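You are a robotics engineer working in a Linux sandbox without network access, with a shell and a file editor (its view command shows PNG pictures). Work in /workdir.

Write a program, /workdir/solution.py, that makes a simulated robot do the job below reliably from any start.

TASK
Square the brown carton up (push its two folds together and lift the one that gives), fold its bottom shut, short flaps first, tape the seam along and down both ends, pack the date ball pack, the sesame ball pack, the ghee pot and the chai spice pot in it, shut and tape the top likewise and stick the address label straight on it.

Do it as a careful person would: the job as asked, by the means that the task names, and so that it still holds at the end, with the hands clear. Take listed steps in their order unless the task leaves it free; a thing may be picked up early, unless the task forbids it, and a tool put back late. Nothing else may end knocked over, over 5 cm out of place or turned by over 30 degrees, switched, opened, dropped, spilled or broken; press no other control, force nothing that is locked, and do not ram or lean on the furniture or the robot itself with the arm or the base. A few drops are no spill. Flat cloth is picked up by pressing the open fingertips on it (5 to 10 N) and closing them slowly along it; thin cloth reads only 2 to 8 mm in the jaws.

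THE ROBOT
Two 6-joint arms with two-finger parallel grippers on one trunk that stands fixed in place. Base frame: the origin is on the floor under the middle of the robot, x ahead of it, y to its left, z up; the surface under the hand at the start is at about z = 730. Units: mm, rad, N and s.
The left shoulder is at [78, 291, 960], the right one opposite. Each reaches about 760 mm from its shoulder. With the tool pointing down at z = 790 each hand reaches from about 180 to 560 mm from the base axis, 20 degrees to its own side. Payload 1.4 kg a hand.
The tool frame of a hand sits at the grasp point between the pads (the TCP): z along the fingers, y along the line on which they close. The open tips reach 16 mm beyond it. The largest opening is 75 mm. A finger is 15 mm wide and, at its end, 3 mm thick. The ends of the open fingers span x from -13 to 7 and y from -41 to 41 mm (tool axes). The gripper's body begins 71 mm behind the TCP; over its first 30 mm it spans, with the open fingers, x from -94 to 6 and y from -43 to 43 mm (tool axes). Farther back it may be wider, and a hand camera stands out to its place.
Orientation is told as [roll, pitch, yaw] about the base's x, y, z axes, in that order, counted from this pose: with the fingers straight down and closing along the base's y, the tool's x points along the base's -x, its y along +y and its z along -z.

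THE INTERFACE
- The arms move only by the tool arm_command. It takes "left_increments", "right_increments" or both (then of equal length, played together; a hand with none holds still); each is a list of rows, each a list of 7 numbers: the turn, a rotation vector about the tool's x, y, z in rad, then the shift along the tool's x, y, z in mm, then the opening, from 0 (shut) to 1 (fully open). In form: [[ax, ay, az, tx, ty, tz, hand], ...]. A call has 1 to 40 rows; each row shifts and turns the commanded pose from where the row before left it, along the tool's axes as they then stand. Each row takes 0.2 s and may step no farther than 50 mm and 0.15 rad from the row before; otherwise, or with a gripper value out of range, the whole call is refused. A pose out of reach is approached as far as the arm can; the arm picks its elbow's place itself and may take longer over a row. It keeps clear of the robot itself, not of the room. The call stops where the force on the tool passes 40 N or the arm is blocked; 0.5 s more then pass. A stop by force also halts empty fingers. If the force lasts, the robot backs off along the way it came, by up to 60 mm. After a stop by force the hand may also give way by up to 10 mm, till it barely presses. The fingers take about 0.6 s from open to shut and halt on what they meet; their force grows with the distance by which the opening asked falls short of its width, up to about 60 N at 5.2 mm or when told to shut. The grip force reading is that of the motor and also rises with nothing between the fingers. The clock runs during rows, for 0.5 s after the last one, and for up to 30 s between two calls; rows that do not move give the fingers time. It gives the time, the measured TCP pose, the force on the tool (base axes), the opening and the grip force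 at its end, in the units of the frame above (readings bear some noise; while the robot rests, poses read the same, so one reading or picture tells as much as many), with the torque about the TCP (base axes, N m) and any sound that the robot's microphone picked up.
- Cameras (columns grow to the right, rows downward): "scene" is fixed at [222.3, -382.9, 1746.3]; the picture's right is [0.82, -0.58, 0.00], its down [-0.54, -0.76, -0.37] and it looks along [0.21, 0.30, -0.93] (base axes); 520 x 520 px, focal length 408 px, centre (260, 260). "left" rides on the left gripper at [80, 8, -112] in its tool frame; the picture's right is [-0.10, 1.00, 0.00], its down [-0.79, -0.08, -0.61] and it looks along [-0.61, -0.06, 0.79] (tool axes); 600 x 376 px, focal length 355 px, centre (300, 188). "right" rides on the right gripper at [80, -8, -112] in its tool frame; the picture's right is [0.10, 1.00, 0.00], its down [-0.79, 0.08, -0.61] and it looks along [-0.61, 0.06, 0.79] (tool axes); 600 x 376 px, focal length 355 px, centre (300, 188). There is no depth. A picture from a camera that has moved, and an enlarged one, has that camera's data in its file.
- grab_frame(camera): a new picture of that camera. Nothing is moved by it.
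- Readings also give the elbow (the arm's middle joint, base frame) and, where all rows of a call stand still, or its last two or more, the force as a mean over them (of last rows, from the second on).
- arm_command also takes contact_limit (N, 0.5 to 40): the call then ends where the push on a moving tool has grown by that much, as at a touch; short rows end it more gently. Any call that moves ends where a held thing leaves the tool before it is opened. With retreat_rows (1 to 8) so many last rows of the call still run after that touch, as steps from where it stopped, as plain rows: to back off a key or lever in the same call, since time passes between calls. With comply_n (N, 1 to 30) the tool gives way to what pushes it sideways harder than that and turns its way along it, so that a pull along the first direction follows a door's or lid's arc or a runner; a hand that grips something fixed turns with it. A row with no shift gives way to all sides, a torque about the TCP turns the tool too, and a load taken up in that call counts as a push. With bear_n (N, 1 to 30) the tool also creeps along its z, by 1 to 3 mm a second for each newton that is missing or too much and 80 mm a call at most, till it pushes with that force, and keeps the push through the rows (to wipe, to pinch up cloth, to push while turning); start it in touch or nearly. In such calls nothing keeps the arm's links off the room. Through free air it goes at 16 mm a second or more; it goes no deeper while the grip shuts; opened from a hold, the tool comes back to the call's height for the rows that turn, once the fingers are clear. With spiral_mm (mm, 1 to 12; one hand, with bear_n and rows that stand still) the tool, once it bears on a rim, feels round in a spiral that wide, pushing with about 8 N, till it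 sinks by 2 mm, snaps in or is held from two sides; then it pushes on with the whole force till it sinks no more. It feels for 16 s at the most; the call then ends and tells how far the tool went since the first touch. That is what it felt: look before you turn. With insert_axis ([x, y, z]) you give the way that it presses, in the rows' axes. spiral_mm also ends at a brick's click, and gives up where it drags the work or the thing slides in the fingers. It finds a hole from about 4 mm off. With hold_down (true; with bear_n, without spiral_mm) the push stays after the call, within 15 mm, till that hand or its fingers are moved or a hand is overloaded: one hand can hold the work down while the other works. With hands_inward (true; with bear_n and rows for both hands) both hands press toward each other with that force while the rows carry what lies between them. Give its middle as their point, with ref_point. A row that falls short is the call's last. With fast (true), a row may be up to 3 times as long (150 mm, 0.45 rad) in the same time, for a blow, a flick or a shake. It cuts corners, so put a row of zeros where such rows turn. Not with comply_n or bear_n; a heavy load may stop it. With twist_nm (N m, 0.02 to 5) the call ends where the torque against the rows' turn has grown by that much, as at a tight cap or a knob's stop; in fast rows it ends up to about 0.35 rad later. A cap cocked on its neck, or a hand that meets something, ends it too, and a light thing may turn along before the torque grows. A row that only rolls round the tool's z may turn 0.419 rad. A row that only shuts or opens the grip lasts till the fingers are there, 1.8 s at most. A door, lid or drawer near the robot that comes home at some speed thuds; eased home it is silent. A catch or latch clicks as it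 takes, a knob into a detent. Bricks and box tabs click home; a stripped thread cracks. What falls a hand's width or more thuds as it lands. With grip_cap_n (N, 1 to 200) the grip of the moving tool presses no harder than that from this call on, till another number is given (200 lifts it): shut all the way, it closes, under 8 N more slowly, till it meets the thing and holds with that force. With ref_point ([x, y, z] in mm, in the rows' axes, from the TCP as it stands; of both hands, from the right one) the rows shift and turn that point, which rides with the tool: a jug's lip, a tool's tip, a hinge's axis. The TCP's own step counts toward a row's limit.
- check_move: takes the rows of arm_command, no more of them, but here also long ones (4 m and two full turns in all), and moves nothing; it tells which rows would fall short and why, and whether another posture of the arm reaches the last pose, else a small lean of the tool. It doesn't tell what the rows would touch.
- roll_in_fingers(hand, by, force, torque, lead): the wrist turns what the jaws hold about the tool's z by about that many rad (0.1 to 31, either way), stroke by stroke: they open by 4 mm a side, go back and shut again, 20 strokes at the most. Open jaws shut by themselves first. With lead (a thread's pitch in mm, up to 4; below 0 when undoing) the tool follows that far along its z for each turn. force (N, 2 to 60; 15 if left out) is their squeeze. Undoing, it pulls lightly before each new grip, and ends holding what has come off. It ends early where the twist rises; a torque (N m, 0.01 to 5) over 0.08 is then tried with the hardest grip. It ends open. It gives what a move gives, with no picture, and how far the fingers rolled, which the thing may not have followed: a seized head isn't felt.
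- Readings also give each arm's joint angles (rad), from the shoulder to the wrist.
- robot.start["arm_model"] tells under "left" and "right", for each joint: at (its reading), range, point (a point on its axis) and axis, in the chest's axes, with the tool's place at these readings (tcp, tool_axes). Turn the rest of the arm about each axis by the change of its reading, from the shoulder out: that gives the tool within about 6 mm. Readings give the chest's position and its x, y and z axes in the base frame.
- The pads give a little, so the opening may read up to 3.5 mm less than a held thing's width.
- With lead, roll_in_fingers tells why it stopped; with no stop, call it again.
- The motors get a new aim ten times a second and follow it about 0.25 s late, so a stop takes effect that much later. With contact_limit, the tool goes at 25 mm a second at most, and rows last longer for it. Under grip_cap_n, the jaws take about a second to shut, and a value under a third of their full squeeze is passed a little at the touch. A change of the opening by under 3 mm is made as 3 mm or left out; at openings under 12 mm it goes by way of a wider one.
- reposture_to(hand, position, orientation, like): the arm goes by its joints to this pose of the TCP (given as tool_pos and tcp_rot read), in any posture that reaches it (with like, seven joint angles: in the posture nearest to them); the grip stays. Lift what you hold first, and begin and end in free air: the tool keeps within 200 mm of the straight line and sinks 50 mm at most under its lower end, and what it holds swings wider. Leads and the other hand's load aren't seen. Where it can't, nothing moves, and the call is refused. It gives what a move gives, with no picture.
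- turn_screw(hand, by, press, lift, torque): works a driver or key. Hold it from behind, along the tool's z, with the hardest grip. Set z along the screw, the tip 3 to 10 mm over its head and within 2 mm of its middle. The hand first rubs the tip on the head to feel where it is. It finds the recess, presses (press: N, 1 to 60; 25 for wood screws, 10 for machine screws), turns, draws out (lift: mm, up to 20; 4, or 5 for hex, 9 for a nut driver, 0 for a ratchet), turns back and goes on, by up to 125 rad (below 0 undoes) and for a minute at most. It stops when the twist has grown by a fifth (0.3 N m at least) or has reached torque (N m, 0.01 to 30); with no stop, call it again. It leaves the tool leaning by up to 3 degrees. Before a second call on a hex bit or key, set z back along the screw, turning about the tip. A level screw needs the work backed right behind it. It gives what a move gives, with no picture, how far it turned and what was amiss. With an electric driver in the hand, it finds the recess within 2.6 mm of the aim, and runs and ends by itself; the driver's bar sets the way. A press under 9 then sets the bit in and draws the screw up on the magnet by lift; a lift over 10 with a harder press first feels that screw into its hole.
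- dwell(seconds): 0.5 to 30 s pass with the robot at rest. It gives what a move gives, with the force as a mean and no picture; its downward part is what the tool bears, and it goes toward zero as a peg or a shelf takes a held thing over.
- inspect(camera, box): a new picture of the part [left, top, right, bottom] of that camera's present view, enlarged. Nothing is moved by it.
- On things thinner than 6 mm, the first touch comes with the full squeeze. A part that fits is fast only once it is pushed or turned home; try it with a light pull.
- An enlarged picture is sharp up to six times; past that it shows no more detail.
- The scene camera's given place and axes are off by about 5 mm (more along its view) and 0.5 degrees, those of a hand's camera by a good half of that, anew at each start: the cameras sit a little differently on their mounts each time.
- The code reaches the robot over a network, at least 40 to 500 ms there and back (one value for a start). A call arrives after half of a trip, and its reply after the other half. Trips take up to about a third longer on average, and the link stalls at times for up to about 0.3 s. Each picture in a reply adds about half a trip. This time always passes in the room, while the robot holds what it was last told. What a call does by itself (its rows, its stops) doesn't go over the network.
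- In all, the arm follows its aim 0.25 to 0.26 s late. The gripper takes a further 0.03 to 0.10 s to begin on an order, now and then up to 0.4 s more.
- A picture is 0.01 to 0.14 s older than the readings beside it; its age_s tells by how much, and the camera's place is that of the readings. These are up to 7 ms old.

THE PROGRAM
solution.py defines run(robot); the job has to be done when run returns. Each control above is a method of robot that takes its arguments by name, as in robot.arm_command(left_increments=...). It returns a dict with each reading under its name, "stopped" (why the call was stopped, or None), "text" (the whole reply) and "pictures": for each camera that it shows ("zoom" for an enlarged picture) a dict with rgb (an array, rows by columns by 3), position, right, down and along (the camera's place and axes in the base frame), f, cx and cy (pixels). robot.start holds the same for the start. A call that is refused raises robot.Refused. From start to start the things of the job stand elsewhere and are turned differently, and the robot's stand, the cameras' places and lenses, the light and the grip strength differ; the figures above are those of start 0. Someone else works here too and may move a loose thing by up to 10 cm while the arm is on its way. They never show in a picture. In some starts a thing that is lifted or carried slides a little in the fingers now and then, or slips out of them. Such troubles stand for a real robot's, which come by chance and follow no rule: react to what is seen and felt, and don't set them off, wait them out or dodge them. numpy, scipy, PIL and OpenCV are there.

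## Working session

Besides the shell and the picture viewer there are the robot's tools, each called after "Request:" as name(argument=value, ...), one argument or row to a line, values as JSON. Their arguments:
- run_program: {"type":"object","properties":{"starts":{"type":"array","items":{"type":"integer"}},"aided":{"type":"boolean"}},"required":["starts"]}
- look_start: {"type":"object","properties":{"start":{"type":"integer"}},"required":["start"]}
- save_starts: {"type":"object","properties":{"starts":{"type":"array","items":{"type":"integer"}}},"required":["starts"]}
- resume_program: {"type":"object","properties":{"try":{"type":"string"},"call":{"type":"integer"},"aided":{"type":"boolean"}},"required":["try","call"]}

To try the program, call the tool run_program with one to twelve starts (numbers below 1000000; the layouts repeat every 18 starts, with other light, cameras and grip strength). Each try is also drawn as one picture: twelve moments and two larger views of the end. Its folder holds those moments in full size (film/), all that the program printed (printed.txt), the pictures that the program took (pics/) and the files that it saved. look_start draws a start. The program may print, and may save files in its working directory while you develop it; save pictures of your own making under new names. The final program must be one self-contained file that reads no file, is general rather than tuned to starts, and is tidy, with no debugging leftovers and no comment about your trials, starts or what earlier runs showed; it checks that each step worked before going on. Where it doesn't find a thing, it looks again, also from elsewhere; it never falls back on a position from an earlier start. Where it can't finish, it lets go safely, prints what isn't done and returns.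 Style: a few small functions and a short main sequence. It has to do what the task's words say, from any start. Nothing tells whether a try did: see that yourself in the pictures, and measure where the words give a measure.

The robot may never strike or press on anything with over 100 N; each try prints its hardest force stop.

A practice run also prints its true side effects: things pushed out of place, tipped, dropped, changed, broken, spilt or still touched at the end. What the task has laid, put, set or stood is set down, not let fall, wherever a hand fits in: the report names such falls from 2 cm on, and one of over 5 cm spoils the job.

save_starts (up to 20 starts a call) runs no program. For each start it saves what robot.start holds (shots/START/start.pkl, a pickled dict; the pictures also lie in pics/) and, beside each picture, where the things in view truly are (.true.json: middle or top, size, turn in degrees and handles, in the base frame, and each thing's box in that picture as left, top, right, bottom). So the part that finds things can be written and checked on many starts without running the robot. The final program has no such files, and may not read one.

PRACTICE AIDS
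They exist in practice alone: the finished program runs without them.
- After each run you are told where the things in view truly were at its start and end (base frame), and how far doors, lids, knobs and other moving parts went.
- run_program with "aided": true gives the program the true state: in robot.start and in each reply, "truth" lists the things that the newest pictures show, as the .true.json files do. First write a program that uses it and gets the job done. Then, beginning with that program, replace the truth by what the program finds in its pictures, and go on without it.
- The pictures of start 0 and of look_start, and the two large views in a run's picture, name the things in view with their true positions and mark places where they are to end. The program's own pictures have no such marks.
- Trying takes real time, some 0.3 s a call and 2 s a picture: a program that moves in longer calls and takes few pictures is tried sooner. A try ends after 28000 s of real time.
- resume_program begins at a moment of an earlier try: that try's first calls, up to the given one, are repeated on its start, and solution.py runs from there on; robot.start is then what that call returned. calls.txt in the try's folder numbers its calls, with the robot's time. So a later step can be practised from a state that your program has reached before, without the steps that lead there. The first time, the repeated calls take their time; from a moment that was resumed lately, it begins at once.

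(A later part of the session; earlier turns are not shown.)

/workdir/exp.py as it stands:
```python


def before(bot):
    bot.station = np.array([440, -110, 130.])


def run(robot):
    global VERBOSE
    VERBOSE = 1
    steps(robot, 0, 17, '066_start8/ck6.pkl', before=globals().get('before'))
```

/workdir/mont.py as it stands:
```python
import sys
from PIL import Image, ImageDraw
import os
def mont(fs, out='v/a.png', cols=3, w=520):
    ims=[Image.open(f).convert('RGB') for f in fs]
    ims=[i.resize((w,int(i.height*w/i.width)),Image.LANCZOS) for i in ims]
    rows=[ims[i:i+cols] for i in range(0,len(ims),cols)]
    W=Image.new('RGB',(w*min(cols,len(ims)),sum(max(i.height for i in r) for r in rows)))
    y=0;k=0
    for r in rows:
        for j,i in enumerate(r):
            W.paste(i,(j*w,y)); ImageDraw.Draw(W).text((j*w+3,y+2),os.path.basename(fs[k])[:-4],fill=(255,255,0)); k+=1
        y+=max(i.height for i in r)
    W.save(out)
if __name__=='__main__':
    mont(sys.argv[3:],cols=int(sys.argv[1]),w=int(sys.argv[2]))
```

```bash
cd /workdir && ls && wc -l src/* && cat mk.sh r.sh m.sh
```

```text
D.npy
cal1.py
cal2.py
cal3.py
cal4.py
cal5.py
data.py
dry.py
exp.py
kin.py
lay.py
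lib0.py
lib1.py
m.sh
mk.sh
mont.py
obs8.pkl
old
pics
r.sh
rect.py
runs
shots
solution.py
src
start0
t.py
t2.py
t3.py
t4.py
t5.py
t6.py
tools1.py
v
  352 src/a_core.py
  162 src/b_see.py
  128 src/c_things.py
  139 src/d_bot.py
  214 src/e_look.py
  185 src/f_square.py
  122 src/g_fold.py
  154 src/h_gun.py
   84 src/i_pack.py
   67 src/j_label.py
   16 src/k_main.py
  211 src/z_dev.py
 1834 total
#!/bin/bash
cd /workdir; cat src/[a-z]_*.py exp.py > solution.py
#!/bin/bash
# r.sh run first last [verbose] [extra-file]: resume from a step
cd /workdir; d=$(basename $(ls -d runs/$1* | head -1))
{ echo; echo; [ -n "$5" ] && cat $5; echo "def run(robot):"; echo "    global VERBOSE"; echo "    VERBOSE = ${4:-1}"; echo "    steps(robot, 0, $3, '$d/ck$2.pkl', before=globals().get('before'))"; } > exp.py; ./mk.sh
python3 - <<E
import pickletools,pickle,sys,types
class U(pickle.Unpickler):
    def find_class(s,m,n): return type(n,(),{}) if m=='sol' else super().find_class(m,n)
print('$d', U(open('runs/$d/ck$2.pkl','rb')).load()[1])
E
#!/bin/bash
# m.sh run[_startK] cols width names...
cd /workdir; d=$(ls -d runs/$1* | head -1); c=$2; w=$3; shift 3; f=""; for n in "$@"; do f="$f $(ls $d/$n.png $d/$n.jpg 2>/dev/null)"; done; python3 mont.py $c $w $f
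```

```bash
cd /workdir && cat src/a_core.py
```

```text
"""Square up, tape, pack, seal and label a carton with two arms. Units: mm, N, degrees unless noted."""
import functools
import itertools
import re

import cv2
import numpy as np
from scipy.optimize import least_squares
from scipy.sparse.csgraph import dijkstra
from scipy.spatial.distance import cdist
from scipy.spatial.transform import Rotation


class Failed(Exception):
    """A step did not work out."""


# ---------------------------------------------------------------- geometry

EX, EY, EZ = np.eye(3)
DOWN = np.diag([-1., 1., -1.])
norm = np.linalg.norm


def dot(a, b):
    return (a * b).sum(-1)


def unit(v):
    return v / norm(v, axis=-1, keepdims=True)


def rot(vector):
    return Rotation.from_rotvec(vector).as_matrix()


def rotvec(R):
    return Rotation.from_matrix(R).as_rotvec()


def Rx(angle):
    return rot(np.multiply.outer(np.radians(angle), EX))


def Ry(angle):
    return rot(np.multiply.outer(np.radians(angle), EY))


def Rz(angle):
    return rot(np.multiply.outer(np.radians(angle), EZ))


def arc(angle, a, b):
    """The direction that lies `angle` from a toward b."""
    return np.cos(np.radians(angle)) * a + np.sin(np.radians(angle)) * b


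def heading(v):
    return np.degrees(np.arctan2(v[1], v[0]))


def frame(x, z):
    return np.column_stack([x, np.cross(z, x), z])


def grid(*values):
    """Every combination, as one array for each list of values."""
    return np.array(list(itertools.product(*values)), float).T


def box(centre, size, R=np.eye(3)):
    return np.array(centre, float), np.array(size, float) / 2, R


def camera_axes(picture):
    return np.column_stack([picture['right'], picture['down'], picture['along']])


def gaps(balls, boxes, others=()):
    """Distance of each ball (x, y, z, radius) from the nearest box or other ball."""
    points = balls[..., :3].reshape(-1, 3).T.astype(np.float32)
    best = np.full(points.shape[1], 500, np.float32)
    for centre, half, R in boxes:
        out = abs(np.float32(R.T) @ points - np.float32(centre @ R)[:, None]) - np.float32(half)[:, None]
        best = np.minimum(best, np.sqrt((np.maximum(out, 0) ** 2).sum(0)) + np.minimum(out.max(0), 0))
    for some in np.array_split(np.float32(others).reshape(-1, 4), 8) if len(others) else ():
        squares = (points ** 2).sum(0) + (some[:, :3] ** 2).sum(1)[:, None] - 2 * some[:, :3] @ points
        best = np.minimum(best, (np.sqrt(abs(squares)) - some[:, 3:]).min(0, initial=500))
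    return best.reshape(balls.shape[:-1]) - balls[..., 3]


# ---------------------------------------------------------------- arm model (joint angles in rad)

Q_LOW = np.array([-2.583, -1.535, .42, -1.535, .2, -2.059])
Q_HIGH = np.array([3.019, 2.059, 2.85, 1.535, 2.94, 2.059])
STIFFNESS = np.array([80, 80, 80, 10, 10, 10.])          # N m / rad of the joint servos
FRICTION = np.array([.4, .6, .6, .08, .05, .04])         # N m
FLEX = np.radians([.04, .04, .02, .4, .7, .7])           # per N m, unseen by the encoders
BACKLASH = np.radians([0, 0, 0, .15, .15, 0])
TIP = np.array([-3, 0, 16.])


def shoulder(side):
    return np.array([60, 300 * side, 960.])


def chain(side, q):
    """Tool position and axes, and each joint's point and axis."""
    q0, q1, q2, q3, q4, q5 = np.degrees(np.moveaxis(q, -1, 0))[..., None]
    out = arc(-side * q0, EX, EY)
    across, up = np.cross(EZ, out), EZ + 0 * out
    fore, hand, swing = q1 + q2 - 90, q1 + q2 + q3 - 90, side * (q4 - 90)
    base = shoulder(side) + 0 * out
    elbow = base + 20 * out + 264 * arc(q1, up, out)
    wrist = elbow + 245 * arc(fore, out, -up) + 60 * arc(fore, up, out)
    ahead, above = arc(hand, out, -up), arc(hand, up, out)
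    knuckle = wrist + 74 * ahead
    z = arc(swing, ahead, across)
    y = arc(-side * q5, arc(swing, across, -ahead), above)
    x = np.cross(y, z)
    return (knuckle + 166.3 * z + 44 * x, np.stack([x, y, z], -1),
            np.stack([base, base + 20 * out, elbow, wrist, knuckle, knuckle], -2),
            np.stack([-side * up, across, across, across, side * above, -side * z], -2))


def solve(side, p, R):
    """Joint angles for tool poses."""
    x, z = R[..., 0], R[..., 2]
    knuckle = p - 166.3 * z - 44 * x - shoulder(side)
    out = unit(knuckle * [1, 1, 0])
    pitch = np.arctan2(-z[..., 2], dot(z, out))
    r, h = dot(knuckle, out) - 20 - 74 * np.cos(pitch), knuckle[..., 2] + 74 * np.sin(pitch)
    span = np.hypot(r, h)
    q1 = np.arctan2(r, h) - np.arccos(np.clip((264 ** 2 + span ** 2 - 245 ** 2 - 60 ** 2) / (528 * span), -1, 1))
    fore = np.arctan2(264 * np.cos(q1) - h, r - 264 * np.sin(q1)) + np.arctan2(60, 245)
    level = -arc(np.degrees(pitch)[..., None], EZ, out)
    return np.stack([-side * np.arctan2(out[..., 1], out[..., 0]), q1, fore - q1 + np.pi / 2, pitch - fore,
                     np.pi / 2 + side * np.arcsin(np.clip(dot(z, np.cross(EZ, out)), -1, 1)),
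                     -side * np.arctan2(dot(np.cross(level, x), z), dot(level, x))], -1)


def torques(links, force, at):
    """Joint torques of a force that acts at a point of the tool."""
    p, R, points, axes = links
    return dot(np.cross((p + R @ at)[..., None, :] - points, np.asarray(force)[..., None, :]), axes) / 1000


def own_weight(links):
    _, R, points, axes = links
    middles = [*np.moveaxis(points[..., 1:, :] + points[..., [2, 3, 4, 5, 5], :], -2, 0) / 2]
    middles[4] = middles[4] + 80 * R[..., 2]
    return sum(dot(np.cross(c[..., None, :] - points, -9.81e-3 * mass * EZ), axes) * (np.arange(6) <= k + 1)
               for k, (mass, c) in enumerate(zip((1.2, 1., .45, .4, .7), middles)))


def hand_balls(opening):
    """The gripper and its camera as balls in the tool frame."""
    finger = ((14, 2, -11), (6, 3, -19), (-4, 4, -28), (-16, 5, -39), (-30, 7, -52), (-46, 9, -72), (-60, 11, -94))
    return np.array([(x, s * (opening / 2 + r), z, r) for z, r, back in finger for s in (1, -1)
                     for x in np.linspace(5 - r, back + r, 2 - back // 36)]
                    + [(x, y, -85, 17) for x in (-80, -56, -32, -8) for y in (-29, 0, 29)]
                    + [(-44, 0, -120, 36), (-44, 0, -150, 36), (88, 0, -120, 22)]
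                    + [(x, 0, -125, 9) for x in (5, 25, 45, 62)], float)


def link_balls(points):
    shares = ((1, .6), (2, 0), (2, .25), (2, .5), (2, .75), (3, 0), (3, .5), (4, 0))
    centres = np.stack([(1 - k) * points[..., i, :] + k * points[..., i + 1, :] for i, k in shares], -2)
    return np.concatenate([centres, np.full(centres.shape[:-1] + (1,), 44.)], -1)


class Arm:
    """One arm. `goal` is the true pose wanted of its working `point`, which is to push with `force`."""

    def __init__(self, hand, reply):
        self.hand, self.side = hand, 1 if hand == 'left' else -1
        self.errors = np.zeros(17)                       # joint offsets, base shift and tilt, camera shift and turn
        self.point, self.grip = TIP, 1.
        self.mass, self.centre, self.held = 0, np.zeros(3), np.zeros((0, 4))
        self.read(reply)
        self.restart()
        (p, R), picture = self.reading, reply['pictures'][hand]
        self.mount = (picture['position'] - p) @ R, R.T @ camera_axes(picture)

    def read(self, reply):
        self.q = np.delete(reply[self.hand + '_joint angles'], 2)
        self.reading = (np.array(reply[self.hand + '_tool_pos'], float),
                        Rotation.from_euler('xyz', reply[self.hand + '_tcp_rot']).as_matrix() @ DOWN)
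        self.opening = reply[self.hand + '_opening']

    def restart(self):
        """Go on from where the arm stands, as the robot does after a stop."""
        self.command, self.force, self.trim = self.reading, np.zeros(3), np.zeros(6)
        self.goal = self.pose()

    def strain(self, links, force):
        return torques(links, -9.81 * self.mass * EZ, self.centre) - torques(links, force, self.point)

    def bend(self, q, force):
        links = chain(self.side, q)
        load = own_weight(links) + self.strain(links, force)
        return self.errors[:6] + FLEX * load + BACKLASH * np.tanh(load / .1)

    def tool(self, q=None):
        """The true tool pose at these joint readings."""
        q = self.q if q is None else q
        p, R = chain(self.side, q + self.bend(q, self.force))[:2]
        tilt, base = rot([*self.errors[9:11], 0]), shoulder(self.side)
        return (p - base) @ tilt.T + base + self.errors[6:9], tilt @ R

    def camera(self, tcp, R):
        return tcp + R @ (self.mount[0] + self.errors[11:14]), R @ rot(self.errors[14:]) @ self.mount[1]

    def pose(self):
        p, R = self.tool()
        return p + R @ self.point, R

    def correct(self, bear=np.zeros(3)):
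        """Trim the command by what the point misses of its goal, except the way it bears on something."""
        miss = self.goal[0] - self.pose()[0]
        rest = (miss @ bear) * bear
        self.trim = self.trim + .7 * (self.motors(self.goal[0] - rest, self.goal[1], self.force)[0] - self.q)
        return norm(miss - rest)

    def use(self, point):
        """Work with another point of the tool."""
        p, R = self.goal
        self.goal, self.point = (p + R @ (np.array(point) - self.point), R), np.array(point, float)

    def motors(self, p, R, force):
        """Joint readings at a true pose of the working point, and the command that holds it there."""
        tilt, base = rot([*self.errors[9:11], 0]), shoulder(self.side)
        q = solve(self.side, (p - R @ self.point - base - self.errors[6:9]) @ tilt + base, tilt.T @ R)
        seen = q - self.bend(q, force)
        return seen, seen - self.strain(chain(self.side, q), force) / STIFFNESS

    def aim(self, p, R, force):
        command = self.motors(p, R, force)[1] + self.trim
        return chain(self.side, np.clip(command, Q_LOW + .004, Q_HIGH - .004))[:2]

    def effort(self, *ways):
        """The servos' torques beyond the load, and those of a newton along each of these ways; in units of joint friction."""
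        links = chain(self.side, self.q)
        torque = STIFFNESS * (solve(self.side, *self.command) - self.q) + self.strain(links, np.zeros(3))
        return np.column_stack([torque, *(torques(links, way, self.point) for way in ways)]) / FRICTION[:, None]

    def felt(self):
        """The force that the working point exerts."""
        effort = self.effort(EX, EY, EZ)
        return np.linalg.lstsq(effort[:, 1:], effort[:, 0], rcond=None)[0]

    def margin(self, p, R, force=np.zeros(3)):
        """How far (rad) poses are from the arm's limits."""
        both = np.stack(self.motors(p, R, force))
        knuckle = p - R @ (self.point + [44, 0, 166.3]) - shoulder(self.side)
        return np.minimum(np.minimum(both - Q_LOW, Q_HIGH - both).min((0, -1)), norm(knuckle[..., :2], axis=-1) / 200 - .6)

    def shape(self, grip=None):
        return np.vstack([hand_balls(75 * (self.grip if grip is None else grip)), self.held])

    def balls(self, p, R, grip=None):
        """The arm with its load, at poses of the working point."""
        shape, tcp = self.shape(grip), p - R @ self.point
        hand = tcp[..., None, :] + shape[:, :3] @ np.swapaxes(R, -1, -2)
        hand = np.concatenate([hand, np.broadcast_to(shape[:, 3:], hand.shape[:-1] + (1,))], -1)
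        return np.concatenate([hand, link_balls(chain(self.side, solve(self.side, tcp, R))[2])], -2)

    def room(self, p, R, force, grip=None):
        """The arm where it is, and where its command lies as it pushes; the robot guards the latter."""
        tcp, turn = chain(self.side, solve(self.side, p - R @ self.point, R) - np.subtract(*self.motors(p, R, force)))[:2]
        return np.concatenate([self.balls(p, R, grip), self.balls(tcp + turn @ self.point, turn, grip)], -2)

    def slack(self, R, p, boxes, force=np.zeros(3), others=(), grip=None, **_):
        """Clearance beyond a safety distance that shrinks to a touch at the working point."""
        reach = norm(self.shape(grip)[:, :3] - self.point, axis=1)
        wanted = np.append(np.clip(.2 * reach - 9, -9, 10), [15] * 8)
        slack = (gaps(self.balls(p, R, grip), boxes) - wanted).min(-1)
        return np.minimum(slack, gaps(self.room(p, R, force, grip), (), others).min(-1) - 22) if len(others) else slack


# ---------------------------------------------------------------- planning

TURNS = np.array([Rz(way) @ Ry(-tilt) @ Rz(yaw - way) @ DOWN for tilt in range(0, 78, 7) for yaw in range(-180, 180, 15)
                  for way in np.linspace(0, 360, int(tilt * .55) + 1, endpoint=False)])


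def risk(margin, slack):
    return 10 * np.maximum(.12 - margin, 0) / .12 + np.maximum(.3 - margin, 0) * 3 \
        + np.maximum(-slack, 0) + np.maximum(10 - slack, 0) / 10


def apart(A, B):
    """Angles (rad) between all rotations of two sets."""
    return np.arccos(np.clip((np.float32(A.reshape(-1, 9) @ B.reshape(-1, 9).T) - 1) / 2, -1, 1))


def orient(arm, ways, turns=TURNS, steady=3.):
    """Give each waypoint (p, force, grip, boxes, others) the tool axes that keep clear and within reach.

    A waypoint may bring its own `turns`, with a `p` and a `cost` for each. Returns the cost of the choice."""
    total, layers = None, []
    for way in ways:
        Rs, force = way.get('turns', turns), way.get('force', np.zeros(3))
        ps = np.broadcast_to(way['p'], (len(Rs), 3))
        margin, cost = arm.margin(ps, Rs, force), np.broadcast_to(way.get('cost', 0), len(Rs))
        fit = np.argsort(-margin)[:max(20, (margin > .03).sum())]
        ps, Rs = ps[fit], Rs[fit]
        cost = cost[fit] + risk(margin[fit], arm.slack(**dict(way, p=ps, R=Rs)))
        cost = cost + norm(np.subtract(*arm.motors(ps, Rs, force)), axis=-1) * 3
        best = np.argsort(cost)[:900]
        ps, Rs, cost, links = ps[best], Rs[best], cost[best], None
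        if layers:
            turn = apart(Rs, layers[-1][1])
            swerve = cdist(ps - way['p'].reshape(-1, 3).mean(0), layers[-1][0] - middle) / 100
            steps = total + steady * (turn + 4 * turn ** 2 + swerve + 4 * swerve ** 2)
            links, cost = steps.argmin(1), cost + steps.min(1)
        total, middle = cost, way['p'].reshape(-1, 3).mean(0)
        layers.append((ps, Rs, links))
    i = total.argmin()
    for way, (ps, Rs, links) in zip(ways[::-1], layers[::-1]):
        way['p'], way['R'], i = ps[i], Rs[i], None if links is None else links[i]
    return total.min()


def route(arm, p, R, boxes, others):
    """Waypoints to a pose, straight in joint space between detours that keep clear of everything."""
    poses = [arm.goal, (p, R)]
    for at, turn in poses[:2]:
        back, home = -turn[:, 2], unit((shoulder(arm.side) - at) * [1, 1, 0])
        poses += [(at + d * v, turn) for d in (40, 90, 160) for v in (EZ, back, EZ + home, back + EZ)]
    poses += [(shoulder(arm.side) + Rz(way) @ [r, 0, z], Rz(way) @ Ry(-tilt) @ Rz(roll) @ DOWN)
              for way in range(-60, 61, 20) for r, z, tilt in ((330, 0, 20), (420, 130, 55)) for roll in (-70, 0, 70)]
    at, turn = map(np.array, zip(*poses))
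    nodes = solve(arm.side, at - turn @ arm.point, turn)[(arm.margin(at, turn) > .03) | (np.arange(len(at)) < 2)]
    length = norm((nodes[:, None] - nodes) * [500, 400, 300, 250, 200, 130], axis=-1)
    cost, legs = length + 40, {}
    for _ in range(250):
        before, path = dijkstra(cost, indices=0, return_predecessors=True)[1], [1]
        while path[0]:
            path.insert(0, before[path[0]])
        unknown = [leg for leg in zip(path, path[1:]) if leg not in legs]
        for i, j in unknown:
            tcp, turn = chain(arm.side, np.linspace(nodes[i], nodes[j], int(length[i, j] / 14) + 2)[1:])[:2]
            at = tcp + turn @ arm.point
            balls = arm.balls(at, turn)
            gap = np.minimum(gaps(balls, boxes).min(-1), gaps(balls, (), others).min(-1))
            cost[i, j] += (np.maximum(28 - gap, 0) ** 2 / 6 + 300 * np.maximum(5 - gap, 0)
                           + 3000 * np.maximum(-arm.margin(at, turn), 0)).sum()
            legs[i, j] = [dict(p=a, R=b) for a, b in zip(at[::-3], turn[::-3])][::-1]
        if not unknown:
            break
    return [way for leg in zip(path, path[1:]) for way in legs[leg]]
```

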